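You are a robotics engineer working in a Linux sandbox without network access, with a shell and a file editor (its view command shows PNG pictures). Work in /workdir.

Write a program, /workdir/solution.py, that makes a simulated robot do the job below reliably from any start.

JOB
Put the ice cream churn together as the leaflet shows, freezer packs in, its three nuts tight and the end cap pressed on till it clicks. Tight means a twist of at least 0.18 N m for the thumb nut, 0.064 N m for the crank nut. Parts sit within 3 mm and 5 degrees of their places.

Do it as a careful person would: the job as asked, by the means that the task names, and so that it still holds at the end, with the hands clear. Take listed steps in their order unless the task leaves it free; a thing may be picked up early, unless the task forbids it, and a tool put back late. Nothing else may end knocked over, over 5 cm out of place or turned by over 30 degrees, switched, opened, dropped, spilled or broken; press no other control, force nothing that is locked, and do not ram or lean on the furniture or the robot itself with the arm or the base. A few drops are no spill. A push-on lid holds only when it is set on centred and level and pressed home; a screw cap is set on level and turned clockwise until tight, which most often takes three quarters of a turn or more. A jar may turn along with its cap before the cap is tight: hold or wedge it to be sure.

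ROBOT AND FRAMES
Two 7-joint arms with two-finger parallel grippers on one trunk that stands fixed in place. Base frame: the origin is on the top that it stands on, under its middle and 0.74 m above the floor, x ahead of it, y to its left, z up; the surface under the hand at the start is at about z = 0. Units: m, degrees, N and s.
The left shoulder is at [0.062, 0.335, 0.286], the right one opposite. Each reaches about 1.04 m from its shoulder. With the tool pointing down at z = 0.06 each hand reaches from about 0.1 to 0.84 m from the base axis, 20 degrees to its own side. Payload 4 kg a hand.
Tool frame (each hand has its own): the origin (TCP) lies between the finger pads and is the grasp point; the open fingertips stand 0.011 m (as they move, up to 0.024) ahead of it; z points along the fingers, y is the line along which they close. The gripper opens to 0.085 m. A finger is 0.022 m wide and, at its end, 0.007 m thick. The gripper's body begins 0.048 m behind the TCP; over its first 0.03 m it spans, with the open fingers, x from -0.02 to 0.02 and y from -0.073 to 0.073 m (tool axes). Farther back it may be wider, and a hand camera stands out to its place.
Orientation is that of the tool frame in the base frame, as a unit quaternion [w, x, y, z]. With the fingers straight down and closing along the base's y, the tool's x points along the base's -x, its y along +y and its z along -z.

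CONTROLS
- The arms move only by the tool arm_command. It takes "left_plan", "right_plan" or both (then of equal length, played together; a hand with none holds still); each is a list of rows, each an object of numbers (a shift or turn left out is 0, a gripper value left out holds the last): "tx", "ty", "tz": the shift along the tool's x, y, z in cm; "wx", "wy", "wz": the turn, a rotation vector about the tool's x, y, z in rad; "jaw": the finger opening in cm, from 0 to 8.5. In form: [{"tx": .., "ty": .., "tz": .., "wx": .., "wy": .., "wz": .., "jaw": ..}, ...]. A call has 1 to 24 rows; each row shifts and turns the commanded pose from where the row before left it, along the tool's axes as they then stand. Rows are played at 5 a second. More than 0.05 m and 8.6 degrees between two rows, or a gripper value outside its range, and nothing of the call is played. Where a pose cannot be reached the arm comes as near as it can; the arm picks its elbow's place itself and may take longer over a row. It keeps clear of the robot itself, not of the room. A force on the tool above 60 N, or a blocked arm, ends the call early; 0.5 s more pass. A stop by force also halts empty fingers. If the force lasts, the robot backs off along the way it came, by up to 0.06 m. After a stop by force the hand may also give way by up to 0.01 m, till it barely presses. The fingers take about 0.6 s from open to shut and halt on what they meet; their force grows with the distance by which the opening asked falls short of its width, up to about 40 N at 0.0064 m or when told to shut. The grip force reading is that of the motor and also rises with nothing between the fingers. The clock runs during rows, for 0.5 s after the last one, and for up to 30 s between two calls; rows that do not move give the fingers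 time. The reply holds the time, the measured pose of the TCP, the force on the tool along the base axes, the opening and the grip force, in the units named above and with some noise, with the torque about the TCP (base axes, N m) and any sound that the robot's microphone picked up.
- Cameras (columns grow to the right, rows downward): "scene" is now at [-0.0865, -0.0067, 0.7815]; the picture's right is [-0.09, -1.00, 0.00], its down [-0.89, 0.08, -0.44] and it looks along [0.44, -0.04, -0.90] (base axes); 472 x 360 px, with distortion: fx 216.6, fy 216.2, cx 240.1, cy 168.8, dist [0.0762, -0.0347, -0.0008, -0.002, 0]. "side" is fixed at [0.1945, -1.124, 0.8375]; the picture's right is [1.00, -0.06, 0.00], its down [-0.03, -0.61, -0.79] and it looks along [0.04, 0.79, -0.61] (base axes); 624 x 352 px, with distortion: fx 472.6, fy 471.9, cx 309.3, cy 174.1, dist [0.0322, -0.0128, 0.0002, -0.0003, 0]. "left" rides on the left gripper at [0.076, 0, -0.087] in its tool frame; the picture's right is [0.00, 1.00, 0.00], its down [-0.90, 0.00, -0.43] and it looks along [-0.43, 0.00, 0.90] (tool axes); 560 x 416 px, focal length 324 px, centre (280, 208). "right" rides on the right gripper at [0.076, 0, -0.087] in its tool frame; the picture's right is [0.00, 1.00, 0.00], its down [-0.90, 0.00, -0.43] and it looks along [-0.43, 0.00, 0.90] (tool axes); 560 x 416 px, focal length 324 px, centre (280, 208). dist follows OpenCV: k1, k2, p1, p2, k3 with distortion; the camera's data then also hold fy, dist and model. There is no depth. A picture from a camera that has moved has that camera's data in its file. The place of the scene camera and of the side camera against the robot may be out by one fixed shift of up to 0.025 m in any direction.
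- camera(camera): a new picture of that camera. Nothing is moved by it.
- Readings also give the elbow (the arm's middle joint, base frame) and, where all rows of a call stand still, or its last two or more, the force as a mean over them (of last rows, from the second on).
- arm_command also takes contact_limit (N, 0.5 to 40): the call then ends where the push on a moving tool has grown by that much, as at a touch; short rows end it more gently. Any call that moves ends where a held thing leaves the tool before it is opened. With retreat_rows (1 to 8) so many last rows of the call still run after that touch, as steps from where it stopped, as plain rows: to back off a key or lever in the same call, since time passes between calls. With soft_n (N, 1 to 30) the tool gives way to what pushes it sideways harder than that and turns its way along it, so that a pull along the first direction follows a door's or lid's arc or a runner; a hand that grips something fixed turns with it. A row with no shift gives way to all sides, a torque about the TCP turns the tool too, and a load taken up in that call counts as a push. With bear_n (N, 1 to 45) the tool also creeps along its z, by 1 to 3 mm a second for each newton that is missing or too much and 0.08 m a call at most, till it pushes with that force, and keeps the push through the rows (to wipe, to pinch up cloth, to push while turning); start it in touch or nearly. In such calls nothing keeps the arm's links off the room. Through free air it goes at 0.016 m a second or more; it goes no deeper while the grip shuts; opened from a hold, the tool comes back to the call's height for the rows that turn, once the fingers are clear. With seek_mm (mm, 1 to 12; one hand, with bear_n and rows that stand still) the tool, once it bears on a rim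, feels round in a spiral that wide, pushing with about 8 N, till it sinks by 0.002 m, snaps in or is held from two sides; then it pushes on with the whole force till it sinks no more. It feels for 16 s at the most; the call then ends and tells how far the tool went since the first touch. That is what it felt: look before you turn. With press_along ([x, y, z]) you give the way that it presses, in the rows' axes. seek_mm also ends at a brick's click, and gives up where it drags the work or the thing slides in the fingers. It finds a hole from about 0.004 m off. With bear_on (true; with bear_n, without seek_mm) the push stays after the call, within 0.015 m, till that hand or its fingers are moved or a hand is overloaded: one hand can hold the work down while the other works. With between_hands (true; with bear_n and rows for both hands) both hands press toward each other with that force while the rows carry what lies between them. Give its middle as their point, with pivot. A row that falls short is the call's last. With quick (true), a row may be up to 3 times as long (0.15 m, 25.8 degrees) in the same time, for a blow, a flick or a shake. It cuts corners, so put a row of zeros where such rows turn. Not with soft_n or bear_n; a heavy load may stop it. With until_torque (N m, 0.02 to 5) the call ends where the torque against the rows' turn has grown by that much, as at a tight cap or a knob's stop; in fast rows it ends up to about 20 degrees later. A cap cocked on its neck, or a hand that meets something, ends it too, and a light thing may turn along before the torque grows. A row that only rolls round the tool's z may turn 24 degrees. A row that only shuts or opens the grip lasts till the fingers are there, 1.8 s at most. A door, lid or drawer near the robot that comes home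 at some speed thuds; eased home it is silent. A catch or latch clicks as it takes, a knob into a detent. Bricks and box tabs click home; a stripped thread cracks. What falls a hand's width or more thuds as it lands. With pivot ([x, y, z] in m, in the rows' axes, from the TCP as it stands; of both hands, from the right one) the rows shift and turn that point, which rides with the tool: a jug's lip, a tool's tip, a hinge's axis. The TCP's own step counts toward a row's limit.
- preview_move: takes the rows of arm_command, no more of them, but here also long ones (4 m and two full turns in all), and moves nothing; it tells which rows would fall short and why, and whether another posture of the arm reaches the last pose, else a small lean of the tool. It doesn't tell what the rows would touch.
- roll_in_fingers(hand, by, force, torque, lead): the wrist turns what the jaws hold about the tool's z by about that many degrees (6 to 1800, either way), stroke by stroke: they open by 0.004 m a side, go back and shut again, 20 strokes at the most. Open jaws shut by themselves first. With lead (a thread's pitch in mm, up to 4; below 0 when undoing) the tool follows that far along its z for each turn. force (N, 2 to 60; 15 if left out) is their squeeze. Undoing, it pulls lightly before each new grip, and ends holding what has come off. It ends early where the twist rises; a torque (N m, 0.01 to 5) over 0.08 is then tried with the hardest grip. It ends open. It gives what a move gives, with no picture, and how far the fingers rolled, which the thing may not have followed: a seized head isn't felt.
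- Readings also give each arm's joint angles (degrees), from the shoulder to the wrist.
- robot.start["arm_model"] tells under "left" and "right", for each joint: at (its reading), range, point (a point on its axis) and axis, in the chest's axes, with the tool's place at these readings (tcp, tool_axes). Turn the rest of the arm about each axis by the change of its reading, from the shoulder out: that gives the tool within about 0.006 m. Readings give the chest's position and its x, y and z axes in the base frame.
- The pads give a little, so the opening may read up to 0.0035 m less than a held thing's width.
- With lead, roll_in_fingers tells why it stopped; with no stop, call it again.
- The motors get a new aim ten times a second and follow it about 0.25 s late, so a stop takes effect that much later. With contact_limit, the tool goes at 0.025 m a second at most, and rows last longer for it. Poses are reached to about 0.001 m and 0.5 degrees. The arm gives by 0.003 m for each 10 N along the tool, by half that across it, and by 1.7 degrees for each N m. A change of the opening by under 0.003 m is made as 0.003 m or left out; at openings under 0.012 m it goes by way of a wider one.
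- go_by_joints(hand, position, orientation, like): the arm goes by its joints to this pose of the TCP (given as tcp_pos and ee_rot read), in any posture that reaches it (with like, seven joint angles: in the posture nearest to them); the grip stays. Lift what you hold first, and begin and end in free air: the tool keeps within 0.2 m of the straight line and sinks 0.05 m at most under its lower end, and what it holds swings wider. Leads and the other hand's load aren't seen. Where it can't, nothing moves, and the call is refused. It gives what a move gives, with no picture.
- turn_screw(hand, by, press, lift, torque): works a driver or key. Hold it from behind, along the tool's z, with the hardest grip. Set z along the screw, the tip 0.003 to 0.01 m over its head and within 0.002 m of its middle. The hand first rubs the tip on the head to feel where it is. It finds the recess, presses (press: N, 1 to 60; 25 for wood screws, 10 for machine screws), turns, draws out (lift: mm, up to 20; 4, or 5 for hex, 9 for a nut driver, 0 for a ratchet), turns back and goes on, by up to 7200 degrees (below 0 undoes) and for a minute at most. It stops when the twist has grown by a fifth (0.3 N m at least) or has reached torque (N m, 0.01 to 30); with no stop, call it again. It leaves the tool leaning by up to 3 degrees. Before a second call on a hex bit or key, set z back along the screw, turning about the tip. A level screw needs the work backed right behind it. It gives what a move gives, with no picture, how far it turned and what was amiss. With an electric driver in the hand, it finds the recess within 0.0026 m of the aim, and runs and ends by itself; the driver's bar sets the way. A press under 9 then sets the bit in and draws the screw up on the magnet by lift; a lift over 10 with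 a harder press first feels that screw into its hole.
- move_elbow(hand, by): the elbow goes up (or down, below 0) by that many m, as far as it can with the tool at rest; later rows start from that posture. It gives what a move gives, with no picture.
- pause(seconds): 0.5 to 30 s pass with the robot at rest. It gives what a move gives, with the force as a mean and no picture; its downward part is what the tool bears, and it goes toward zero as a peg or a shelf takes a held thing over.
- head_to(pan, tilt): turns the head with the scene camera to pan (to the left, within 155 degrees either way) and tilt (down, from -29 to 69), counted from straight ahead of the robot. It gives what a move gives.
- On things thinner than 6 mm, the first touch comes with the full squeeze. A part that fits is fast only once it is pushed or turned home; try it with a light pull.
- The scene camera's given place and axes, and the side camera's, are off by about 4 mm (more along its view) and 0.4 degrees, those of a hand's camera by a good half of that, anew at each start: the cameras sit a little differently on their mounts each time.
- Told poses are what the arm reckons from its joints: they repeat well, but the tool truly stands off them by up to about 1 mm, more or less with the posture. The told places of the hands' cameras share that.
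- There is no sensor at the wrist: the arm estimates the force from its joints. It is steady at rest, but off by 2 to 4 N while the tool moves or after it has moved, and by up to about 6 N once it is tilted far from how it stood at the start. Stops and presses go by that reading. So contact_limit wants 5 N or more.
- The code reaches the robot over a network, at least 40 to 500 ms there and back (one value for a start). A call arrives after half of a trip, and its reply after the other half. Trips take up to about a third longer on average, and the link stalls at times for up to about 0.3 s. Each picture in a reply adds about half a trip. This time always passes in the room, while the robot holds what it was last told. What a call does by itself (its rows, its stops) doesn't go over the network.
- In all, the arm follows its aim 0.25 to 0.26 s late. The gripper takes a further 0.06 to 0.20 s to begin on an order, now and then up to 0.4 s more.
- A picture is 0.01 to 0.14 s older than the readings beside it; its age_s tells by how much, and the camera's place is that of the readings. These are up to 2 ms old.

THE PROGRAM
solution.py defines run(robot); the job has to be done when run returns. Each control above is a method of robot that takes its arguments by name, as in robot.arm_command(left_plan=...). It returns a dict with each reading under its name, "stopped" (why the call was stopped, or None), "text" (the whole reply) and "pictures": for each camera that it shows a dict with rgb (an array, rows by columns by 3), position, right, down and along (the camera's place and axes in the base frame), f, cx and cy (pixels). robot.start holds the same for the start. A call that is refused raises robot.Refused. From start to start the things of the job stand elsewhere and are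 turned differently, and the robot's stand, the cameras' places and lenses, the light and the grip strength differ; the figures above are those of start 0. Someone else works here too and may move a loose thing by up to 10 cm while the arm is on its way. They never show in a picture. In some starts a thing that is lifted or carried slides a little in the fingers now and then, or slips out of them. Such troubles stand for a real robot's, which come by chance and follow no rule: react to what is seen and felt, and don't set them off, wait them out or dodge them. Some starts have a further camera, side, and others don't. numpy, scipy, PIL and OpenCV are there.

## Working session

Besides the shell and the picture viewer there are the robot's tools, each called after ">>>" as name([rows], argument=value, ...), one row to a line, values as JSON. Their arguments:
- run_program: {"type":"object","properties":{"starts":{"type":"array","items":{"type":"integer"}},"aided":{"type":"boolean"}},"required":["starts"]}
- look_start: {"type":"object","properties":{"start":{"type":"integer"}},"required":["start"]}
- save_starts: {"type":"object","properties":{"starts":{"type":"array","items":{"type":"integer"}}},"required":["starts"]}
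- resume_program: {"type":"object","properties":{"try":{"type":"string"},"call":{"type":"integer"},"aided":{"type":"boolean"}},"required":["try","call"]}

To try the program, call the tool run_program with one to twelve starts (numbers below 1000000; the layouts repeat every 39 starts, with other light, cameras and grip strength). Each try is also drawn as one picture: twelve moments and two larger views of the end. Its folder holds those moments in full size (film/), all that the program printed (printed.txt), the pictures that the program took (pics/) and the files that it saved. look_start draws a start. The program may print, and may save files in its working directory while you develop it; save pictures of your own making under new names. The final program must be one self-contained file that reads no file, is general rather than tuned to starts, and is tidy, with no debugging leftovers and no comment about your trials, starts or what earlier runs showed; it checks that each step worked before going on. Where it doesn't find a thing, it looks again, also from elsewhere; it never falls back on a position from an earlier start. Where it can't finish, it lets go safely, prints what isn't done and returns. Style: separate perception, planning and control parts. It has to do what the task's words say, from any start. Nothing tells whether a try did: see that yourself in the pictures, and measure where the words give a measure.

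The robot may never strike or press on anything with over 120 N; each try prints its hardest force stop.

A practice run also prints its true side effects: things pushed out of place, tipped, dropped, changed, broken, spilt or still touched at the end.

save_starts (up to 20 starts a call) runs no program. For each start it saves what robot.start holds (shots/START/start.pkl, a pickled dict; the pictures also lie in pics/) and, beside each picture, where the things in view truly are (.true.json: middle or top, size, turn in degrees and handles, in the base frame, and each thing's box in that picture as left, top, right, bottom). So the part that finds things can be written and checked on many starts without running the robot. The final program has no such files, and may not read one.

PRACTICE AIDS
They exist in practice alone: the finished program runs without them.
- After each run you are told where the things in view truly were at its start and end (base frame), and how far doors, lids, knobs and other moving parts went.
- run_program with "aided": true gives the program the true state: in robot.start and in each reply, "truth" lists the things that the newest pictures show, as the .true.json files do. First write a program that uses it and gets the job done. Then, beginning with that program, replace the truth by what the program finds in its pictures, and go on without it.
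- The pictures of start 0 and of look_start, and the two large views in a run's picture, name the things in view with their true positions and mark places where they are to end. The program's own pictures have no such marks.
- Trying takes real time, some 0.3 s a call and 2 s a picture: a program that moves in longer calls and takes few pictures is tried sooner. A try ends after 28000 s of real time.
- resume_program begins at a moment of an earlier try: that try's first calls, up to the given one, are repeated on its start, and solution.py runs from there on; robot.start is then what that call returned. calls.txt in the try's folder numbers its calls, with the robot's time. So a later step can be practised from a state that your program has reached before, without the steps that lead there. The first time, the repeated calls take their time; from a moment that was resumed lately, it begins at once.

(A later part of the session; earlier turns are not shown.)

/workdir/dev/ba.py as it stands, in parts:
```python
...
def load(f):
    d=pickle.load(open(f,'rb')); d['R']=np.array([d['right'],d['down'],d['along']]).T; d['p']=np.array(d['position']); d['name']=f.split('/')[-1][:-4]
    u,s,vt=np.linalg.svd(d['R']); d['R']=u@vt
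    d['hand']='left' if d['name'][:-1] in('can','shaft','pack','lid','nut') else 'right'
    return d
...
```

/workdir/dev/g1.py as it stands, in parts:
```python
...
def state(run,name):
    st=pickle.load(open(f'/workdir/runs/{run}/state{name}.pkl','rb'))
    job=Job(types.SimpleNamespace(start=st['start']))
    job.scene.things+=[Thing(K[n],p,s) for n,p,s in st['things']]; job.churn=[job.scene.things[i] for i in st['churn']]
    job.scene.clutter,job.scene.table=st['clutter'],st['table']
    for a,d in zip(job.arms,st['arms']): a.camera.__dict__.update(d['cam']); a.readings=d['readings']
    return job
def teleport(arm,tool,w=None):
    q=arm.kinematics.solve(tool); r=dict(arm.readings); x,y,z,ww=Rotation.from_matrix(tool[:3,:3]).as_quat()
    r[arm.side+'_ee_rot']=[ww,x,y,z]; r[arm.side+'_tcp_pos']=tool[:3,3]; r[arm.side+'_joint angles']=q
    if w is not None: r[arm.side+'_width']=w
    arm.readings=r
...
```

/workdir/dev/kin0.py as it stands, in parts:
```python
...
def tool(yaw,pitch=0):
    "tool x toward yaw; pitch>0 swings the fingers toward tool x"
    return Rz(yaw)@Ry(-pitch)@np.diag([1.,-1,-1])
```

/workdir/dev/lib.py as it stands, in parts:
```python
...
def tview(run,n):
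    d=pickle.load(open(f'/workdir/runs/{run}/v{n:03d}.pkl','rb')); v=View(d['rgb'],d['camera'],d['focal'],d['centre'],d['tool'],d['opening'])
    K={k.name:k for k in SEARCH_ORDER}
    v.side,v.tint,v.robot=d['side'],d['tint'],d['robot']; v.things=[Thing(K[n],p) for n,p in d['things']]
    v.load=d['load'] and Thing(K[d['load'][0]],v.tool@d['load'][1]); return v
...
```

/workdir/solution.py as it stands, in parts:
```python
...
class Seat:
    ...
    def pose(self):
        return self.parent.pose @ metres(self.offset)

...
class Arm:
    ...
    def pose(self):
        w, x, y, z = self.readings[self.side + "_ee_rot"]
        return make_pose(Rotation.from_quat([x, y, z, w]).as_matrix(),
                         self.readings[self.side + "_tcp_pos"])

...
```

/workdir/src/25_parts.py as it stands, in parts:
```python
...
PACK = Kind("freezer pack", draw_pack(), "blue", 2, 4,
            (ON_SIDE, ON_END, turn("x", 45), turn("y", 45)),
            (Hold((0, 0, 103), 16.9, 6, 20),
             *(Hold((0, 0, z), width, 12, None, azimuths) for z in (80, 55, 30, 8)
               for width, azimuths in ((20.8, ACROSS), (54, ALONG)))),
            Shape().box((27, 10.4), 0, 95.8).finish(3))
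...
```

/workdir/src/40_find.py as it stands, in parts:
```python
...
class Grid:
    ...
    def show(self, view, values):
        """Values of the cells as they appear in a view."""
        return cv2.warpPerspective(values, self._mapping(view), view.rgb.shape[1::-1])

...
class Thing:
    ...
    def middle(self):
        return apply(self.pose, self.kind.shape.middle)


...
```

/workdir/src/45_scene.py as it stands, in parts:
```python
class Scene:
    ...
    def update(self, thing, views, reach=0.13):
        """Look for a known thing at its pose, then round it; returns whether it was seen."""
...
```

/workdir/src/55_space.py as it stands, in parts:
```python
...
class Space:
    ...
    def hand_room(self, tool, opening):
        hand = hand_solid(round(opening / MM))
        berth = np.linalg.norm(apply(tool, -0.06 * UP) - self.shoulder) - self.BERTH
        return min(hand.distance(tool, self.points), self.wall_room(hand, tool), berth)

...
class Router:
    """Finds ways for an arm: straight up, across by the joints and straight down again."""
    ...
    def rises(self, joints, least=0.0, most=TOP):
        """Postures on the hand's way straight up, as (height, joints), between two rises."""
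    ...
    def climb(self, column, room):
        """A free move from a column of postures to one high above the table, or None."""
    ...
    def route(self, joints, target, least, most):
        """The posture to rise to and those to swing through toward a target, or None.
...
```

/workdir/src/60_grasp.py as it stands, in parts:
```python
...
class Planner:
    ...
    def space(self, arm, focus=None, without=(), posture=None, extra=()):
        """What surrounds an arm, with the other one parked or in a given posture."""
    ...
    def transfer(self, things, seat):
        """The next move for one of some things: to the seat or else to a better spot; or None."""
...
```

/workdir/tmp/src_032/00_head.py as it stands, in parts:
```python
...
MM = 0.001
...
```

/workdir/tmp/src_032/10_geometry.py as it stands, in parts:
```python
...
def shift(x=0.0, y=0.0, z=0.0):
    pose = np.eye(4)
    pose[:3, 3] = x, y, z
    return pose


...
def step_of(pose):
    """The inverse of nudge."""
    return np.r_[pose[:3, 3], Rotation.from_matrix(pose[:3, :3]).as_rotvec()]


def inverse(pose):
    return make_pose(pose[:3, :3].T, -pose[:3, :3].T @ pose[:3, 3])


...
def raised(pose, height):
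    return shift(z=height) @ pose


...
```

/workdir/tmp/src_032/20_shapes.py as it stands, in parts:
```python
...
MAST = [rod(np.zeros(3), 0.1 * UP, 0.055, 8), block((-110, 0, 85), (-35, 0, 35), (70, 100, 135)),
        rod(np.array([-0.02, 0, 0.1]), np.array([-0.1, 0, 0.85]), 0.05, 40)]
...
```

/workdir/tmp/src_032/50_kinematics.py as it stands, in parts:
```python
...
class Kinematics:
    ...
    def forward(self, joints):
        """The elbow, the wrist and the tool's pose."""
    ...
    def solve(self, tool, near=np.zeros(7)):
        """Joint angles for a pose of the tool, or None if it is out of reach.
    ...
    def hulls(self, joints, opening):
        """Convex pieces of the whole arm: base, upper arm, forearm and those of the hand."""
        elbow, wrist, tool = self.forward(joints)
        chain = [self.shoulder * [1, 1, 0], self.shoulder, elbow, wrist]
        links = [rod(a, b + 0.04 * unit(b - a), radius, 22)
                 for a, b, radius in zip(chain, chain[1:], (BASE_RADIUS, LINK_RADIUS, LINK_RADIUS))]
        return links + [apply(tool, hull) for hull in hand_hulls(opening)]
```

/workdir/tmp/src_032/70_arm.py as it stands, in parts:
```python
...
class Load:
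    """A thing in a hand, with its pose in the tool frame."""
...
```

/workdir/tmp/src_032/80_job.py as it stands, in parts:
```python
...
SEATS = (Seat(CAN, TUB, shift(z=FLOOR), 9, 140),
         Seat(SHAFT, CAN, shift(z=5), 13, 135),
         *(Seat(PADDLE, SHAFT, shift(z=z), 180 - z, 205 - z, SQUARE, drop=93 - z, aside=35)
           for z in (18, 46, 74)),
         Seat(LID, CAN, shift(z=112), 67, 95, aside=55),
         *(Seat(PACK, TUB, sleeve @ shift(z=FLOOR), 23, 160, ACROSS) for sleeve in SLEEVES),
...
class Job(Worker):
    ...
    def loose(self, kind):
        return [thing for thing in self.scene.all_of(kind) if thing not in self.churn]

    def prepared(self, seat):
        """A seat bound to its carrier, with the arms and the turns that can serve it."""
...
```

```bash
cd /workdir; grep -n "# 70[0-9]\|# 69[0-9]" runs/034_start246/log.txt | cut -c1-80; n=$(grep -n "# 703" runs/034_start246/log.txt | cut -d: -f1); sed -n "$((n-14)),$((n+8))p" runs/034_start246/log.txt | cut -c1-420; grep -E "^ *(69[5-9]|70[0-6])\b" runs/034_start246/calls.txt | cut -c1-400
```

```text
348:  # 701 arm_ l {} F [4.3 -0.7 0.3]  stopped in row 1 (left hand): the held t
350:  # 703 go_b l {} F [2.6 0.7 -2.6]  stopped (left hand): the force on the to
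  inhand v175 [-0.7 -0.0 0.4][0.9 -0.4 -0.2] sup 0.757 134
  # 682 arm_ l {'contact_limit': 7} F [2.3 1.3 -1.8]  stopped in row 7 (left hand): the force on the tool changed by as much as was asked; the commanded pose now lies on the row's line, as far along as the tool got
  plan left [550.0 640.0 9.9] pitch 60 hold 4 cost 10.7 to [550.0 640.0 -0.5] tilt 0 1.5s
  update v176 freezer pack True [-0.2 1.6 0.9][0.1 -0.1 0.8] tilt 90.1 score 0.845
  update v177 freezer pack True [-0.5 1.6 0.9][0.4 -0.0 0.8] tilt 90 score 0.803
  plan left [549.4 640.8 10.8] pitch 60 hold 4 cost 10.3 to [550.0 640.0 -0.5] tilt 0 1.5s
  close left w 54
  grip 694 w 54 [-0.5 0.7 0.4][0.1 0.1 -0.3]
  REFUSED go_by_joints it found no way there; nothing moved
  TROUBLE 696 v177 the left arm refused a move: it found no way there; nothing moved
  preview every row is in reach
  preview every row is in reach
  # 701 arm_ l {} F [4.3 -0.7 0.3]  stopped in row 1 (left hand): the held thing left the tool; the commanded pose is now the measured one
  TROUBLE 701 v177 the freezer pack slipped out of the fingers
  # 703 go_b l {} F [2.6 0.7 -2.6]  stopped (left hand): the force on the tool passed its limit at 68 N (the readings are from after the stop); the commanded pose is now the measured one
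  TROUBLE 703 v177 the left arm was stopped: stopped (left hand): the force on the tool passed its limit at 68 N (the readings are from after the stop); the commanded pose is now the measured one
  swing left [28.5 59.2 61.5 113.2 -34.3 -0.2 -31.8] [2.8 46.4 31.8 93.0 -19.3 29.4 -17.3]
== step 10 freezer pack call 703 t 1538 real 1865 rss 279
  found v189 freezer pack [536.3 554.1 10.3] tilt 90.4 0.818
  plan left [536.3 554.1 10.3] pitch 60 hold 2 cost 14.1 to [550.0 640.0 -0.5] tilt 0 1.5s
  update v190 freezer pack True [-1.4 -3.1 -0.1][0.3 -0.6 0.3] tilt 90 score 0.846
  update v191 freezer pack True [-1.1 -1.4 0.1][0.8 -0.6 0.3] tilt 89.5 score 0.844
  plan left [534.9 552.7 11.3] pitch 52 hold 4 cost 11.8 to [550.0 640.0 -0.5] tilt 0 2.2s
695 1524.6 s arm_command
696 1525.0 s preview_move
697 1530.5 s arm_command
698 1530.7 s preview_move
699 1534.5 s arm_command
700 1535.4 s arm_command
701 1536.4 s arm_command
702 1538.0 s go_by_joints
703 1540.4 s go_by_joints
704 1542.5 s go_by_joints
705 1545.7 s go_by_joints
706 1550.3 s go_by_joints
```

```bash
cd /workdir; cat src/50_kinematics.py; cat dev/mock.py; cat dev/mk2.sh; cat dev/ed.py
```

```text
# ======================================================================================
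# Planning: postures of the arms
# ======================================================================================

def pointing(heading, pitch=0.0):
    """Tool axes with the camera side toward heading; pitch swings the fingers to that side."""
    return turn("z", heading) @ turn("y", -pitch) @ turn("x", 180)


class Kinematics:
    """An arm whose seven joints turn about z, y, z, y, z, y and z of the link before them."""

    AXES = "zyzyzyz"
    MARGIN = np.array([6, 6, 6, 4, 6, 4, 10])

    def __init__(self, model, chest):
        points = np.r_[np.array(model["point"])[1::2], [model["tcp"]]] + chest
        self.shoulder = points[0]
        self.lengths = np.linalg.norm(np.diff(points, axis=0), axis=1)
        self.low, self.high = np.array(model["range"]).T + [self.MARGIN, -self.MARGIN]
        frame, self.signs = np.eye(4), []
        for name, axis, angle in zip(self.AXES, model["axis"], model["at"]):
            self.signs.append(np.sign(frame[:3, "xyz".index(name)] @ axis))
            frame = frame @ turn(name, self.signs[-1] * angle)
        self.flange = inverse(frame) @ make_pose(np.array(model["tool_axes"]).T, 0)

    def forward(self, joints):
        """The elbow, the wrist and the tool's pose."""
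        frame, points = shift(*self.shoulder), []
        for index, (name, angle) in enumerate(zip(self.AXES, joints * np.array(self.signs))):
            frame = frame @ turn(name, angle)
            if name == "y":
                frame = frame @ shift(z=self.lengths[index // 2])
                points.append(frame[:3, 3])
        return points[0], points[1], frame @ self.flange

    def solve(self, tool, near=np.zeros(7)):
        """Joint angles for a pose of the tool, or None if it is out of reach.

        The elbow is up, and the wrist is turned the way that is nearer to a given posture.
        """
        upper, fore, hand = self.lengths
        reach = tool[:3, 3] - hand * tool[:3, 2] - self.shoulder
        distance = np.linalg.norm(reach)
        if not 0.25 < distance < upper + fore - 0.02 or np.hypot(*reach[:2]) < 0.07:
            return None
        bend = np.arccos((distance ** 2 - upper ** 2 - fore ** 2) / (2 * upper * fore))
        lean = np.arccos(reach[2] / distance) - np.arctan2(fore * np.sin(bend),
                                                           upper + fore * np.cos(bend))
        swivel, lean, bend = bearing(reach), np.degrees(lean), np.degrees(bend)
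        wrist = inverse(turn("z", swivel) @ turn("y", lean + bend)) @ tool @ self.flange.T
        twist = near[4] * self.signs[4]
        twist += wrap(bearing(wrist[:2, 2]) - twist, 180)
        wrist = turn("z", -twist) @ wrist
        nod = bearing(wrist[[2, 0], 2])
        roll = bearing((turn("y", -nod) @ wrist)[:2, 0])
        joints = np.array([swivel, lean, 0, bend, twist, nod, roll]) * self.signs
        fits = (joints > self.low).all() and (joints < self.high).all()
        return joints if fits and abs(swivel) < 130 else None

    def strain(self, joints):
        """A cost that grows near the limits of the joints."""
        margin = np.minimum(joints - self.low, self.high - joints)
        return (np.maximum(1 - margin / [20, 20, 20, 12, 20, 20, 50], 0) ** 2).sum()

    def hulls(self, joints, opening):
        """Convex pieces of the whole arm: base, upper arm, forearm and those of the hand."""
        elbow, wrist, tool = self.forward(joints)
        chain = [self.shoulder * [1, 1, 0], self.shoulder, elbow, wrist]
        links = [rod(a, b + 0.04 * unit(b - a), radius, 22)
                 for a, b, radius in zip(chain, chain[1:], (BASE_RADIUS, LINK_RADIUS, LINK_RADIUS))]
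        return links + [apply(tool, hull) for hull in hand_hulls(opening)]
# kinematic mock with perfect perception: mock.py [-v] [-pSLIP] [-sSEED] [-kNAME] starts
from lib import *
import types,traceback,os
K={k.name:k for k in SEARCH_ORDER}; SC=pickle.load(open('/workdir/tmp/scenes.pkl','rb'))
OPT={a[1]:a[2:] for a in sys.argv[1:] if a[0]=='-'}; V='v' in OPT; PS=float(OPT.get('p',0)); SEED=int(OPT.get('s',0))
W=None
def say(*a):
    W.log.append(' '.join(map(str,a)))
    if V: print('   ',*a)
def f3(p): return str(np.round(np.array(p)*1000).astype(int))
class World:
    class Refused(Exception): pass
    def __init__(s,n):
        s.n=n; s.start=SC[n]['start']; s.read={k:v for k,v in s.start.items() if k not in('pictures','arm_model')}; s.read['stopped']=None; s.read['text']=''
        s.things=[Thing(K[k],p.copy()) for k,p,_ in SC[n]['things']]; s.held={}; s.rng=np.random.default_rng(n+1000*SEED); s.log=[]; s.slip=None; s.hits={}; s.calls=0; s.free=None; s.drops=[]; s.dropped=None
        if 'n' in OPT:
            for t in s.things:
                tilted=tilt_of(t.pose)>2; c=t.middle
                t.pose=shift(*c+s.rng.normal(0,1,3)*[0.001,0.001,0.0007*tilted])@nudge(np.r_[0,0,0,np.radians(s.rng.normal(0,1,3)*[.8*tilted,.8*tilted,.7*(t.kind.loose)])])@shift(*-c)@t.pose
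    def arm(s,side): return s.job.arms[side=='right']
    def pose(s,side):
        w,x,y,z=s.read[side+'_ee_rot']; return make_pose(Rotation.from_quat([x,y,z,w]).as_matrix(),s.read[side+'_tcp_pos'])
    def put(s,side,tool,q):
        x,y,z,w=Rotation.from_matrix(tool[:3,:3]).as_quat(); s.read=dict(s.read); s.read.update({side+'_ee_rot':[w,x,y,z],side+'_tcp_pos':tool[:3,3].copy(),side+'_joint angles':q})
        if side in s.held: t,ih=s.held[side]; t.pose=tool@ih
    def audit(s,side,tools,what):
        held=s.held.get(side,(None,))[0]; op=s.read[side+'_width']
        for t in s.things:
            if t is held or t is s.free: continue
            near=[T for T in tools if np.linalg.norm(T[:3,3]-t.middle)<0.3+t.kind.shape.radius]
            if not near: continue
            pts=apply(t.pose,t.kind.shape.coarse); pts=pts[pts[:,2]>0.009]
            d=min(hand_solid(round(op/MM)).distance(T,pts) for T in near)
            if held and what=='swing': d=min(d,min(part_solid(held.kind).distance(T@s.held[side][1],pts) for T in near))
            if d<-0.0025: say('HIT',what,side,t.kind.name,round(d*1000)); s.hits[t.kind.name]=d
    def drop(s,side):
        t,_=s.held.pop(side); sc=s.job.scene; rests=list(t.kind.rests)
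        if t.kind is PACK: rests=rests[:3]
        if t.kind is SHAFT: rests=rests[-1:]
        if t.kind in(PADDLE,LID): rests=rests[:1]
        for k in range(300):
            rest=rests[s.rng.integers(len(rests))]; c=t.middle*[1,1,0]+np.r_[s.rng.normal(0,0.03+k/3000,2),0]
            pose=shift(*c)@turn('z',s.rng.uniform(0,360))@shift(*-apply(rest,t.kind.shape.middle))@rest
            pose=sc.settle(t.kind.shape,set_on(t.kind.shape,pose,0.008)); 
            pts=np.concatenate([apply(o.pose,o.kind.shape.coarse) for o in s.things if o is not t]+MAST+[a.hulls()[0] for a in s.job.arms]+[scattered(c) for c in sc.clutter]); pts=pts[pts[:,2]>0.009]
            inside=any(part_solid(o.kind).distance(o.pose,apply(pose,t.kind.shape.coarse))<0 for o in s.things if o is not t and o.kind not in BOARDS) or any(Solid([c]).distance(np.eye(4),apply(pose,t.kind.shape.coarse))<0 for c in sc.clutter+MAST[:1]+[a.hulls()[0] for a in s.job.arms])
            if not inside and sc.on_table(c,0.03) and part_solid(t.kind).distance(pose,pts)>0.001 and hand_solid(round(s.read[side+'_width']/MM)).distance(s.pose(side),apply(pose,t.kind.shape.coarse))>0: break
        t.pose=pose; s.slip=None; s.dropped=t; s.read[side+'_width']=0.0; say('DROP',t.kind.name,f3(t.middle),round(tilt_of(pose))); s.drops.append(round(tilt_of(pose)))
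        return dict(s.read,stopped='the held thing left the tool')
    def jaw(s,side,w):
        s.read=dict(s.read); T=s.pose(side); op=s.read[side+'_width']
        if w>op: s.held.pop(side,None)
        elif side not in s.held:
            for t in s.things:
                if not t.kind.loose or gap(t.pose,T)>0.3 or (t.kind is CRANK and t in s.built): continue
                p=apply(inverse(T)@t.pose,t.kind.shape.fine); tip=fingertip(op)
                p=p[(abs(p[:,0])<0.011)&(abs(p[:,1])<op/2)&(p[:,2]<tip)&(p[:,2]>tip-0.038)]
                if len(p) and 2*abs(p[:,1]).max()>w:
                    if s.pick is None or np.linalg.norm(apply(s.pick.part,t.kind.shape.middle)-t.middle)>0.002: say('HIT jaw closes on',t.kind.name); s.hits['jaw']=1
                    else:
                        w=(s.pick.hold.width-0.4)*MM
                        if s.pick.hold is not None and t not in s.built: s.held[side]=(t,inverse(T)@t.pose); s.slip=side if s.rng.random()<PS*(len(s.drops)<1) else None
                        break
        else: w=op
        s.read[side+'_width']=w
    def arm_command(s,left_plan=None,right_plan=None,**o):
        side='left' if left_plan else 'right'; kin=s.arm(side).kinematics; s.calls+=1; tools=[]; stopped=None
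        for row in left_plan or right_plan:
            if 'jaw' in row: s.jaw(side,row['jaw']/100)
            step=np.array([row.get(k,0) for k in('tx','ty','tz','wx','wy','wz')])/[100,100,100,1,1,1]
            if not step.any(): tools.append(s.pose(side)); continue
            T=s.pose(side)@nudge(step); q=kin.solve(T,np.array(s.read[side+'_joint angles']))
            if q is None: q=kin.solve(T)
            if q is None: say('ROW OUT OF RANGE',f3(T[:3,3])); q=s.read[side+'_joint angles']; s.hits['range']=1
            s.put(side,T,q); tools.append(T)
            if s.slip==side and side in s.held and T[2,3]>0.07 and s.rng.random()<0.5: return s.drop(side)
        if not s.inserting: s.audit(side,tools[::2]+tools[-1:],'row')
        return dict(s.read)
    def go_by_joints(s,hand,like,**o):
        kin=s.arm(hand).kinematics; s.calls+=1
        s.audit(hand,[kin.forward(q)[2] for q in joint_path(np.array(s.read[hand+'_joint angles']),np.array(like))[::2]],'swing')
        if s.slip==hand and hand in s.held: return s.drop(hand)
        s.put(hand,kin.forward(np.array(like))[2],np.array(like)); return dict(s.read)
def wrapm(cls,name):
    def deco(f):
        old=getattr(cls,name); setattr(cls,name,lambda self,*a,**k:f(old,self,*a,**k))
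    return deco
def sees(v,p):
    l=apply(inverse(v.camera),p); return l[2]>0.05 and abs(l[0]/l[2])<0.8 and abs(l[1]/l[2])<0.6
def unknown(scene,kind): return [t for t in W.things if t.kind is kind and all(gap(t.pose,o.pose)>0.002 for o in scene.all_of(kind))]
Worker.look=lambda self,arm:types.SimpleNamespace(tool=arm.pose,camera=arm.pose@arm.camera.mount,opening=arm.opening)
Worker.check_load=lambda self,arm,view:None
def find(self,kind,views,near=None,reach=0.13):
    c=[t for t in unknown(self,kind) if any(sees(v,t.middle) for v in views) and (near is None or np.linalg.norm((t.middle-near)[:2])<reach)]
    return Thing(kind,c[0].pose.copy(),0.8) if c else None
Scene.find=find
def update(self,thing,views,reach=0.13):
    if not sees(views[0],thing.middle): say('NOT IN VIEW',thing.kind.name); W.hits['view']=1
    t=min((t for t in W.things if t.kind is thing.kind),key=lambda t:gap(t.pose,thing.pose))
    if gap(t.pose,thing.pose)>reach: return False
    thing.pose=t.pose.copy(); return True
Scene.update=update
Job.refit=lambda self,arm,view,thing,spread,pose=None:types.SimpleNamespace(pose=thing.pose if pose is None else pose,support=0.8,count=100)
def lower(self,arm,seat):
    W.inserting=True; W.slip=None; arm.glide(self.over_seat(arm,seat,0)); W.inserting=False; return True
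Job.lower=lower
def screw(self,arm,seat,nut): arm.set_jaw(0.034)
Job.screw=screw
def press(self,force,rows=None,**o): self.heard_click=True
import lib; lib.colour_share=lambda *a:1
Arm.press=press
@wrapm(Worker,'close_on')
def _(old,self,pick):
    W.pick=pick; W.free=min(W.things,key=lambda t:np.linalg.norm(apply(pick.part,t.kind.shape.middle)-t.middle))
    try: old(self,pick)
    finally: W.pick=W.free=None
@wrapm(Worker,'let_go')
def _(old,self,arm,pose):
    t=W.held[arm.side][0]; old(self,arm,pose); t.pose=pose.copy()
@wrapm(Planner,'transfer')
def _(old,self,things,seat):
    t0=time.process_time(); t=old(self,things,seat); dt=time.process_time()-t0; W.slow=max(W.slow,dt)
    say('plan',*([t.pick.arm.side,f3(t.thing.middle),'tilt',round(tilt_of(t.thing.pose)),'pitch',t.pick.pitch,'hold',t.pick.hold and t.thing.kind.holds.index(t.pick.hold),f'cost {t.cost:.1f}','final' if t.goals.final else f'to {f3(t.goal[:3,3])} tilt {tilt_of(t.goal):.0f}'] if t else ['NONE']),f'{dt:.1f}s'); return t
@wrapm(Worker,'put_down')
def _(old,self,arm,goal): W.relays+=1; old(self,arm,goal)
@wrapm(Worker,'push')
def _(old,self,tr):
    t=W.free=min(W.things,key=lambda t:gap(t.pose,tr.thing.pose)); t.pose=self.scene.settle(t.kind.shape,tr.goal); W.pushing=True; say('DROP push',f3(tr.goal[:3,3]-tr.thing.pose[:3,3]))
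    if t.kind is BRIDGE: t.pose=self.scene.settle(t.kind.shape,raised(levelled(t.pose),0.01))
    try: return old(self,tr)
    finally: W.free=None
_i=Exception.__init__
def _t(self,*a): _i(self,*a); say('TROUBLE',*a)
Trouble.__init__=_t
def make(n):
    global W
    W=World(n); W.pick=None; W.inserting=False; W.built=[]; W.slow=0; W.relays=0; job=W.job=Job(W)
    job.scene.things+=[Thing(t.kind,t.pose.copy(),0.8) for t in W.things]; job.scene.clutter,job.scene.table=SC[n]['clutter'],SC[n]['table']; job.churn=job.scene.all_of(TUB)
    for a in job.arms: W.put(a.side,a.parking,a.parking_joints); a.camera.tint=0
    for a in job.arms: a.readings=dict(W.read)
    return job
def force(job,seat):
    seat=replace(seat,parent=job.built(seat.carrier)); W.held.clear()
    loose=[t for t in W.things if t.kind is seat.kind and t not in W.built]; t=W.dropped if W.dropped in loose else max(loose,key=lambda t:tilt_of(t.pose))
    t.pose=seat.place(np.eye(4)); th=Thing(t.kind,t.pose.copy()); job.churn.append(th)
    job.scene.things[:]=job.churn+[Thing(o.kind,o.pose.copy()) for o in W.things if all(gap(o.pose,c.pose)>1e-6 or o.kind is not c.kind for c in job.churn)]
    for a in job.arms: a.load=a.lost=None; W.put(a.side,a.parking,a.parking_joints)
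    for a in job.arms: a.readings=dict(W.read)
def trial(n):
    job=make(n); t0=time.process_time(); bad=0
    for i,seat in enumerate(SEATS):
        W.log=[]; W.hits={}; W.drops=[]; W.dropped=None; W.slow=0; W.relays=0; fail=None; c0=W.calls
        if V: print('==',seat.kind.name)
        if 'k' in OPT and seat.kind.name.replace(' ','') not in OPT['k'].split(','): force(job,seat)
        else:
            try: job.persist(partial(job.install_next,len(job.churn)+1),int(OPT.get('t',4)))
            except (Trouble,Failure) as e: fail=str(e)
            except Exception: fail=traceback.format_exc()
            tr=[l for l in W.log if l.startswith('TROUBLE') and 'slipped' not in l]
            if fail or W.hits or W.slow>15 or W.relays>2 or tr:
                print(n,seat.kind.name,'FAIL '+fail if fail else 'ok',[l for l in W.log if l.startswith('DROP')],list(dict.fromkeys(l for l in W.log if l.startswith(('HIT','ROW','NOT'))))[:3],list(dict.fromkeys(l[8:] for l in tr if l[8:]!=fail))[:2],f'relays {W.relays} slow {W.slow:.0f}',flush=True)
                pickle.dump(dict(n=n,step=i,things=[(t.kind.name,t.pose) for t in job.scene.things],churn=[job.scene.things.index(t) for t in job.churn],read=W.read,log=W.log,load=[a.load and (a.load.thing.kind.name,a.load.thing.kind.holds.index(a.load.hold),a.load.in_hand) for a in job.arms]),open(f'/workdir/tmp/mock/{SEED}_{n}_{i}.pkl','wb'))
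            if fail: force(job,seat); bad+=1
        W.built=[t for t in W.things if any(t.kind is c.kind and gap(t.pose,c.pose)<0.012 for c in job.churn)]
        for t in W.built: t.pose=min(job.churn,key=lambda c:gap(t.pose,c.pose)+(c.kind is not t.kind)).pose.copy()
    try: job.withdraw()
    except Trouble as e: print(n,'withdraw',e)
    return bad,time.process_time()-t0
def case(name):
    d=pickle.load(open(f'/workdir/tmp/mock/{name}.pkl','rb')); job=make(d['n'])
    job.scene.things[:]=[Thing(K[k],p) for k,p in d['things']]; job.churn=[job.scene.things[i] for i in d['churn']]; W.things=[Thing(t.kind,t.pose.copy()) for t in job.scene.things]; W.read=d['read']
    W.built=[W.things[i] for i in d['churn']]
    for a,l in zip(job.arms,d['load']):
        a.readings=dict(W.read)
        if l: a.load=Load(Thing(K[l[0]],a.pose@l[2]),K[l[0]].holds[l[1]],l[2]); t=Thing(K[l[0]],a.part); W.things.append(t); W.held[a.side]=(t,l[2])
    job.log=d['log']; job.step=d['step']; return job
if __name__=='__main__':
    os.makedirs('/workdir/tmp/mock',exist_ok=True); R=[trial(n) for n in [int(a) for a in sys.argv[1:] if a[0]!='-']]
    print('fails',sum(r[0] for r in R),'of',len(R),'runs; cpu',[round(r[1]) for r in R])
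#!/bin/bash
# mock on all layouts in two processes
cd /workdir/dev; export OMP_NUM_THREADS=1 OPENBLAS_NUM_THREADS=1
python mock.py "$@" $(seq 0 2 38) > ../tmp/ma.txt 2>&1 &
python mock.py "$@" $(seq 1 2 35) > ../tmp/mb.txt 2>&1; wait
sort -n -s -k1,1 ../tmp/ma.txt ../tmp/mb.txt | cut -c1-260
def sub(f,a,b,n=1):
    import glob
    f,=glob.glob('/workdir/src/'+f+'*'); s=open(f).read(); assert s.count(a)>=1,(f,a); assert n==0 or s.count(a)==n,(f,a,s.count(a)); open(f,'w').write(s.replace(a,b))
def between(f,a,b,new):
    """replace from the start of a up to (not including) b"""
    import glob
    f,=glob.glob('/workdir/src/'+f+'*'); s=open(f).read(); assert s.count(a)==1,(f,a,s.count(a)); i=s.index(a); j=s.index(b,i+1) if b else len(s); open(f,'w').write(s[:i]+new+s[j:])
```

```bash
cd /workdir/dev; export OMP_NUM_THREADS=1 OPENBLAS_NUM_THREADS=1; cat > t246.py <<'E'
from g1 import *
import os
run='034_start246'
print(sorted(f for f in os.listdir('../runs/'+run) if f.startswith('state1')))
for nm in sorted(f[5:-4] for f in os.listdir('../runs/'+run) if f.startswith('state10')):
    st=pickle.load(open(f'/workdir/runs/{run}/state{nm}.pkl','rb')); print(nm,st['call'])
    if st['call']==703: job=state(run,nm)
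L=job.arms[0]; k=L.kinematics
print(L.readings['text'])
a=L.joints; b=np.array([2.8,46.4,31.8,93,-19.3,29.4,-17.3])
for q in np.linspace(a,b,4):
    e,w,t=k.forward(q); print(e,w,t[:3,3],t[:3,2])
print('wall',job.scene.wall)
for t in job.scene.things: print(t.kind.name,t.middle)
E
python t246.py
```

```text
['state10.pkl', 'state10r.pkl', 'state10rr.pkl', 'state10rrr.pkl', 'state10rrrr.pkl', 'state10rrrrr.pkl']
10 638
10r 662
10rr 703
10rrr 757
10rrrr 815
10rrrrr 852
time: 1538.0
left_tcp_pos: [0.5643, 0.6366, 0.1309]
left_ee_rot: [-0.267, 0.737, 0.496, 0.374]
left_wrist_force: [2.6, 0.7, -2.6]
left_torque: [-0.04, -0.24, 0.34]
left_width: 0.0
left_finger_force: 25.5
left_joint angles: [28.5, 59.2, 61.5, 113.2, -34.3, -0.2, -31.8]
left_elbow: [0.3839, 0.1639, 0.4971]
right_tcp_pos: [0.2404, -0.6601, 0.3792]
right_ee_rot: [0.001, 0.857, -0.515, -0.001]
right_wrist_force: [-0.8, 0.7, 0.1]
right_torque: [0.02, -0.17, -0.21]
right_width: 0.024
right_finger_force: 0.1
right_joint angles: [-56.9, 8.4, 5.5, 84.0, -0.6, 87.6, 0.4]
right_elbow: [0.0891, -0.385, 0.702]
chest position: [-0.0, 0.0, 0.2857]
chest axes: [[1.0, 0.0, 0.0], [0.0, 1.0, 0.0], [0.0, 0.0, 1.0]]
head pan, tilt: [16.1, 59.1]
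stops so far: 1, the hardest at 68 N
stopped (left hand): the force on the tool passed its limit at 68 N (the readings are from after the stop); the commanded pose is now the measured one
[0.3777 0.1629 0.5012] [0.4674 0.4032 0.3193] [0.5565 0.64   0.141 ] [ 0.2878  0.765  -0.5761]
[0.3838 0.218  0.5275] [0.497  0.4283 0.323 ] [0.571  0.6179 0.0898] [ 0.2391  0.6125 -0.7535]
[0.3791 0.2712 0.5524] [0.5233 0.4526 0.3397] [0.5883 0.5913 0.0708] [ 0.2101  0.4482 -0.8689]
[0.3644 0.3205 0.5759] [0.5444 0.4774 0.3713] [0.6068 0.5697 0.0825] [ 0.2014  0.2983 -0.933 ]
wall 0.7539539080637949
tub [0.294 0.154 0.084]
leaflet [0.664  0.1616 0.1295]
pack board [0.3496 0.446  0.013 ]
bridge board [ 0.3406 -0.1236  0.009 ]
bridge [ 0.3411 -0.0115  0.012 ]
thumb nut [0.0439 0.4418 0.007 ]
thumb nut [0.2908 0.5543 0.015 ]
crank nut [ 0.3478 -0.2587  0.0167]
crank [ 0.2293 -0.2492  0.04  ]
bushing [ 0.2396 -0.1986  0.017 ]
crank grip [ 0.4786 -0.212   0.0305]
end cap [ 0.3017 -0.0798  0.0151]
can [0.2943 0.1543 0.071 ]
shaft [0.2927 0.1533 0.107 ]
paddle [0.2945 0.1551 0.049 ]
paddle [0.2937 0.1561 0.077 ]
paddle [0.2933 0.1554 0.105 ]
lid [0.2937 0.1551 0.135 ]
freezer pack [0.3406 0.1123 0.0673]
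freezer pack [0.3357 0.2006 0.0673]
freezer pack [0.2474 0.1957 0.0672]
```

```bash
cd /workdir/dev; export OMP_NUM_THREADS=1 OPENBLAS_NUM_THREADS=1; cat > t242.py <<'E'
from g1 import *
run='034_start242'
job=state(run,'09r'); L,R=job.arms
seat=job.prepared(SEATS[len(job.churn)-1])
th=min(job.loose(PACK),key=lambda t:np.linalg.norm(t.middle-[.434,.038,.01]))
v=tview(run,256); teleport(L,v.tool,v.opening)
print(job.scene.update(th,[v]), job.scene.update(th,[v,tview(run,257)]),th.middle)
tr=job.planner.transfer([th],seat); p=tr.pick
print(p.pitch,p.hold,tr.cost,tr.goal[:3,3],p.tool)
print('tub',job.churn[0].pose)
rng=np.random.default_rng(0)
job.scene.things.remove(th)
for k in range(6):
    d=np.array([.8,.6,.4])*MM if k==0 else rng.normal(0,.7,3)*MM
    teleport(L,shift(*d)@p.tool,0.0541)
    ih=inverse(L.pose)@p.part; L.load=Load(th,p.hold,ih)
    sp=job.planner.space(L,posture=R.joints); ro=Router(sp,L.kinematics,L.opening,L.burden)
    col=ro.rises(L.joints)
    print(d,len(col),sp.hand_room(L.pose,L.opening),[round(sp.hand_room(raised(L.pose,z),L.opening)/MM,1) for z in np.arange(0,.2,.015)],ro.climb(col,0.002) is not None,ro.climb(col,0) is not None,job.planner.route(L,raised(tr.goal,.04)@inverse(ih)) is not None)
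show(run,[256,257])
E
python t242.py
```

```text
True True [0.4348 0.0372 0.0105]
-120 Hold(point=(0, 0, 55), width=54, depth=12, slant=None, azimuths=(0, 180)) 10.391775437830722 [0.5297 0.4914 0.01  ] [[ 0.274   0.9484 -0.1594  0.4373]
 [ 0.8236 -0.317  -0.4702  0.0446]
 [-0.4965 -0.0024 -0.868   0.0242]
 [ 0.      0.      0.      1.    ]]
tub [[-0.9998  0.0179  0.      0.3233]
 [-0.0179 -0.9998  0.     -0.0411]
 [ 0.      0.      1.     -0.    ]
 [ 0.      0.      0.      1.    ]]
[0.0008 0.0006 0.0004] 16 0.011825770139694214 [11.8, 14.5, 15.7, 14.3, 15.5, 12.5, 13.9, 12.9, 14.6, 26.4, 30.0, 30.0, 30.0, 30.0] True True True
[ 0.0001 -0.0001  0.0004] 16 0.011428587138652802 [11.4, 14.0, 15.3, 13.9, 14.7, 12.1, 13.5, 12.5, 14.2, 26.0, 30.0, 30.0, 30.0, 30.0] True True True
[ 0.0001 -0.0004  0.0003] 16 0.011124007403850555 [11.1, 13.7, 15.3, 13.6, 14.6, 11.8, 13.2, 12.6, 14.0, 25.7, 30.0, 30.0, 30.0, 30.0] True True True
[ 0.0009  0.0007 -0.0005] 16 0.011098526418209076 [11.1, 15.0, 15.8, 13.6, 16.0, 12.8, 13.2, 13.0, 14.0, 25.6, 30.0, 30.0, 30.0, 30.0] True True True
[-0.0009 -0.0004  0.    ] 16 0.01074768602848053 [10.7, 13.3, 14.5, 13.3, 14.4, 11.4, 12.9, 11.7, 13.3, 25.3, 30.0, 30.0, 30.0, 30.0] True True True
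[-0.0016 -0.0002 -0.0009] 16 0.010156974196434021 [10.2, 13.8, 13.7, 12.5, 14.9, 11.6, 12.1, 10.9, 12.6, 24.5, 30.0, 30.0, 30.0, 30.0] True True True
```

View /workdir/tmp/m.png

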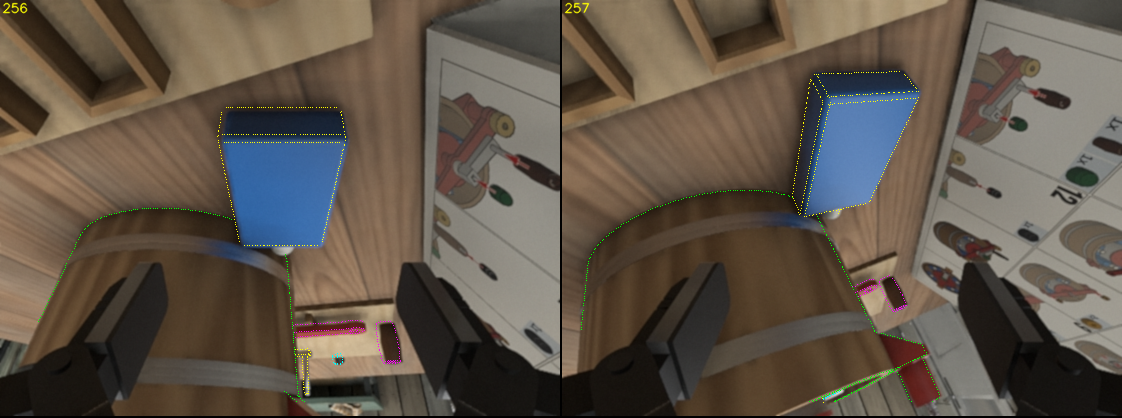

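```bash
cd /workdir/dev; export OMP_NUM_THREADS=1 OPENBLAS_NUM_THREADS=1; cat >> t242.py <<'E'
for T in (v.tool,p.standoff,p.tool,raised(p.tool,.03),raised(p.tool,.06),raised(p.tool,.12)): print(L.kinematics.solve(T))
for n in (256,257):
    d=pickle.load(open(f'/workdir/runs/{run}/v{n}.pkl','rb')); print(d['robot'][len(MAST)+1].mean(0), L.kinematics.hulls(L.kinematics.solve(d['tool']),.05)[1].mean(0))
E
python t242.py | tail -8; tail -12 ../runs/034_start242/calls.txt; ls ../runs/034_start242 | grep -v "^v\|^state"
```

```text
[ 14.1497  39.4362   0.     105.6029 -43.6109  46.2635 -51.8997]
[ 14.3991  39.7262   0.     104.7292 -42.7767  46.8085 -52.9456]
[ 18.8115  46.9698   0.     106.0092 -51.5872  39.3259 -46.0806]
[ 18.8115  43.2559   0.     105.7123 -48.0137  41.9166 -50.7863]
[ 18.8115  39.7088   0.     105.0121 -44.7579  44.8483 -55.2635]
[ 18.8115  33.245    0.     102.4183 -39.325   51.5888 -63.3959]
[0.2024 0.3013 0.4639] [0.2021 0.2996 0.4638]
[0.1771 0.3372 0.4844] [0.1669 0.3062 0.488 ]
837 2189.5 s camera
838 2191.7 s go_by_joints
839 2192.1 s camera
840 2208.7 s go_by_joints
841 2209.0 s camera
842 2212.1 s arm_command
843 2212.4 s camera
844 2215.6 s arm_command
845 2227.6 s arm_command
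846 2230.9 s arm_command
847 2232.8 s arm_command
848 2234.8 s arm_command
calls.txt
film
film.png
log.txt
pics
printed.txt
solution.py
```

```bash
cd /workdir/dev; export OMP_NUM_THREADS=1 OPENBLAS_NUM_THREADS=1; cat >> t242.py <<'E'
print([(t.kind.name,t.middle.round(3)) for t in tview(run,257).things if np.linalg.norm(t.middle-th.middle)<.2])
import types
for q3 in (0,-8,8,-15,15,-25,25):
    from scipy.optimize import least_squares
    T=shift(.0008,.0006,.0004)@p.tool; q0=L.kinematics.solve(T)
    f=lambda x:step_of(inverse(T)@L.kinematics.forward(np.r_[x[:2],q3,x[2:]])[2])
    x=least_squares(f,np.delete(q0,2)).x; q=np.r_[x[:2],q3,x[2:]]
    teleport(L,T,0.0541); L.readings['left_joint angles']=q; ih=inverse(L.pose)@p.part; L.load=Load(th,p.hold,ih)
    print(q3,q,job.planner.route(L,raised(tr.goal,.04)@inverse(ih)) is not None)
for dz in (-6,-4,-2,2):
  for dx,dy in ((0,0),(-4,-4),(4,4)):
    T=shift(.0008,.0006,.0004)@p.tool
    teleport(L,T,0.0541); L.readings['left_joint angles']=L.kinematics.solve(shift(dx*MM,dy*MM,dz*MM)@T); ih=inverse(L.pose)@p.part; L.load=Load(th,p.hold,ih)
    print(dx,dy,dz,job.planner.route(L,raised(tr.goal,.04)@inverse(ih)) is not None)
E
python t242.py | tail -20; cat x_drop.py
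```

```text
[('tub', array([ 0.323, -0.041,  0.084])), ('can', array([ 0.323, -0.041,  0.071])), ('shaft', array([ 0.324, -0.041,  0.107])), ('paddle', array([ 0.323, -0.041,  0.049])), ('paddle', array([ 0.323, -0.041,  0.077])), ('paddle', array([ 0.322, -0.041,  0.105])), ('lid', array([ 0.323, -0.041,  0.135])), ('freezer pack', array([ 0.368, -0.085,  0.067])), ('freezer pack', array([0.434, 0.037, 0.01 ]))]
0 [ 18.7042  46.9589   0.     105.8878 -51.4027  39.4466 -46.1958] True
-8 [ 13.3492  47.2334  -8.     105.8878 -44.1992  35.5446 -52.002 ] True
8 [ 24.0592  47.2334   8.     105.8878 -57.4474  43.7288 -41.5849] True
-15 [  8.7094  47.9307 -15.     105.8878 -36.6152  32.5087 -58.3678] True
15 [ 28.699   47.9307  15.     105.8878 -62.0488  47.7702 -38.2958] True
-25 [  2.2411  49.7045 -25.     105.8878 -23.0747  29.0421 -70.1328] True
25 [ 35.1674  49.7045  25.     105.8878 -67.8545  54.0533 -34.516 ] True
0 0 -6 True
-4 -4 -6 True
4 4 -6 True
0 0 -4 True
-4 -4 -4 True
4 4 -4 True
0 0 -2 True
-4 -4 -2 True
4 4 -2 True
0 0 2 True
-4 -4 2 True
4 4 2 True

# ---- practice only: let parts fall on their way, to exercise the recovery
import random
RNG = random.Random(time.time()); DROPS = {}; ARMED = [False]; STEP = [0]; PDROP, NDROP = 0.75, 2
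@wrapm(Worker, 'grip')
def _(old, self, thing, pick):
    old(self, thing, pick); STEP[0] = len(self.churn)
    ARMED[0] = RNG.random() < PDROP and DROPS.get(STEP[0], 0) < (1 if thing.kind in (PACK, PADDLE, CAN, SHAFT, BRIDGE) else NDROP) and not self.scene.in_rack(thing)
@wrapm(Worker, 'check_load')
def _(old, self, arm, view):
    ARMED[0] = False; return old(self, arm, view)
@wrapm(Arm, 'swing_to')
def _(old, self, joints):
    if not (self.load and ARMED[0]): return old(self, joints)
    ARMED[0] = False; DROPS[STEP[0]] = DROPS.get(STEP[0], 0) + 1
    old(self, self.joints + RNG.uniform(0.1, 0.7) * (joints - self.joints))
    load = self.load; load.thing.pose = self.part; self.lost, self.load = load.thing, None
    note('  DROP', load.thing.kind.name, load.thing.middle / MM, 'tilt', tilt_of(load.thing.pose))
    self.set_jaw(self.opening + 0.005)
    raise Trouble('let fall')
@wrapm(Job, 'screw')
def _(old, self, arm, seat, nut): arm.roll(360, seat.twist)
def _assemble(self):
    if not self.churn: self.persist(self.begin, 2)
    while len(self.churn) <= len(SEATS):
        n = len(self.churn); seat = SEATS[n - 1]; bad = 0
        for attempt in range(14):
            try: self.recover(); self.install_next(n + 1); break
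            except Trouble as e:
                bad += 3 if 'nowhere' in str(e) or 'cannot be gripped' in str(e) else 0.5 * ('let fall' not in str(e))
                if bad >= 3: break
            except Failure: break
        if len(self.churn) == n:
            note('  GIVEN UP', seat.kind.name); print('given up', n, seat.kind.name)
            if seat.kind in (CAN, SHAFT, BRIDGE, CRANK) or any(a.load for a in self.arms): raise Failure('carrier lost')
            for a in self.arms: a.lost = None
            t = Thing(seat.kind, replace(seat, parent=self.built(seat.carrier)).pose); self.churn.append(t); self.scene.things.append(t)
Job.assemble = _assemble
```

```bash
cd /workdir/dev; export OMP_NUM_THREADS=1 OPENBLAS_NUM_THREADS=1; cat ../src/*.py | diff - ../runs/034_start242/solution.py | grep -c "^<"; cat > t242b.py <<'E'
from g1 import *
run='034_start242'
job=state(run,'09r'); L,R=job.arms
print(L.joints,R.joints,R.pose[:3,3],L.kinematics.low,L.kinematics.high)
seat=job.prepared(SEATS[len(job.churn)-1])
th=min(job.loose(PACK),key=lambda t:np.linalg.norm(t.middle-[.434,.038,.01]))
v=tview(run,256); teleport(L,v.tool,v.opening)
print(job.scene.update(th,[v]), job.scene.update(th,[v,tview(run,257)]),th.middle)
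picks=job.planner.picks(th,job.arms,False)
for p in picks[:12]: print(p.arm.side,p.pitch,PACK.holds.index(p.hold),round(p.cost,1),p.tool[:3,3],step_of(inverse(v.tool)@p.standoff))
for n in (255,256,257):
    d=pickle.load(open(f'/workdir/runs/{run}/v{n}.pkl','rb')); print(n,[(t,p[:3,3].round(3)) for t,p in d['things'] if 'pack' in t])
E
python t242b.py; python - <<'E'
from PIL import Image
import glob
fs=sorted(glob.glob('/workdir/runs/034_start242/film/*')); print(fs[-4:])
E
```

```text
0
[33.7 10.5 -3.4 96.   0.5 55.6  0.2] [-58.    8.5   4.3  83.8  -0.6  87.9   0.2] [ 0.2401 -0.6601  0.3798] [-169. -120. -169.    6. -169. -113. -165.] [169. 120. 169. 141. 169. 113. 165.]
True True [0.4348 0.0372 0.0105]
left -120 4 10.2 [0.4373 0.0446 0.0242] [-0.0007  0.0021  0.0004  0.0073  0.0033  0.0006]
left -105 4 10.7 [0.4361 0.041  0.0236] [-0.0217  0.0021  0.0053  0.0072  0.2651  0.0016]
left -105 6 10.8 [0.444  0.0647 0.0236] [-0.      0.0022 -0.0072  0.0072  0.2651  0.0016]
right -105 4 11.2 [0.4361 0.041  0.0236] [-0.0217  0.0021  0.0053  0.0072  0.2651  0.0016]
right -105 6 11.3 [0.444  0.0647 0.0236] [-0.      0.0022 -0.0072  0.0072  0.2651  0.0016]
left 120 4 11.6 [0.4373 0.0446 0.0242] [-0.0007  0.0021  0.0004 -0.0052  0.0115 -3.141 ]
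left 128 4 11.7 [0.4377 0.046  0.0239] [ 0.0105  0.0021  0.0006  0.214   0.0116 -3.1342]
right -120 4 11.8 [0.4373 0.0446 0.0242] [-0.0007  0.0021  0.0004  0.0073  0.0033  0.0006]
left -120 6 12.0 [0.4452 0.0683 0.0242] [ 0.021   0.0022 -0.0121  0.0073  0.0033  0.0006]
left 120 6 12.5 [0.4452 0.0683 0.0242] [ 0.021   0.0022 -0.0121 -0.0052  0.0115 -3.141 ]
left 135 4 12.9 [0.438  0.0469 0.0233] [ 0.02    0.0021  0.0023 -0.4049 -0.0116  3.115 ]
left -90 8 13.0 [0.4501 0.0829 0.0228] [ 0.0001  0.0022 -0.0091  0.007   0.5269  0.0025]
255 [('pack board', array([ 0.341,  0.249, -0.   ])), ('freezer pack', array([0.106, 0.119, 0.011])), ('freezer pack', array([ 0.28 , -0.086,  0.012])), ('freezer pack', array([ 0.368, -0.085,  0.012]))]
256 [('pack board', array([ 0.341,  0.249, -0.   ])), ('freezer pack', array([0.106, 0.119, 0.011])), ('freezer pack', array([ 0.28 , -0.086,  0.012])), ('freezer pack', array([ 0.368, -0.085,  0.012])), ('freezer pack', array([0.451, 0.091, 0.01 ]))]
257 [('pack board', array([ 0.341,  0.249, -0.   ])), ('freezer pack', array([0.106, 0.119, 0.011])), ('freezer pack', array([ 0.28 , -0.086,  0.012])), ('freezer pack', array([ 0.368, -0.085,  0.012])), ('freezer pack', array([0.452, 0.089, 0.011]))]
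['/workdir/runs/034_start242/film/08_1332s.png', '/workdir/runs/034_start242/film/09_1560s.png', '/workdir/runs/034_start242/film/10_1921s.png', '/workdir/runs/034_start242/film/11_2235s.png']
```

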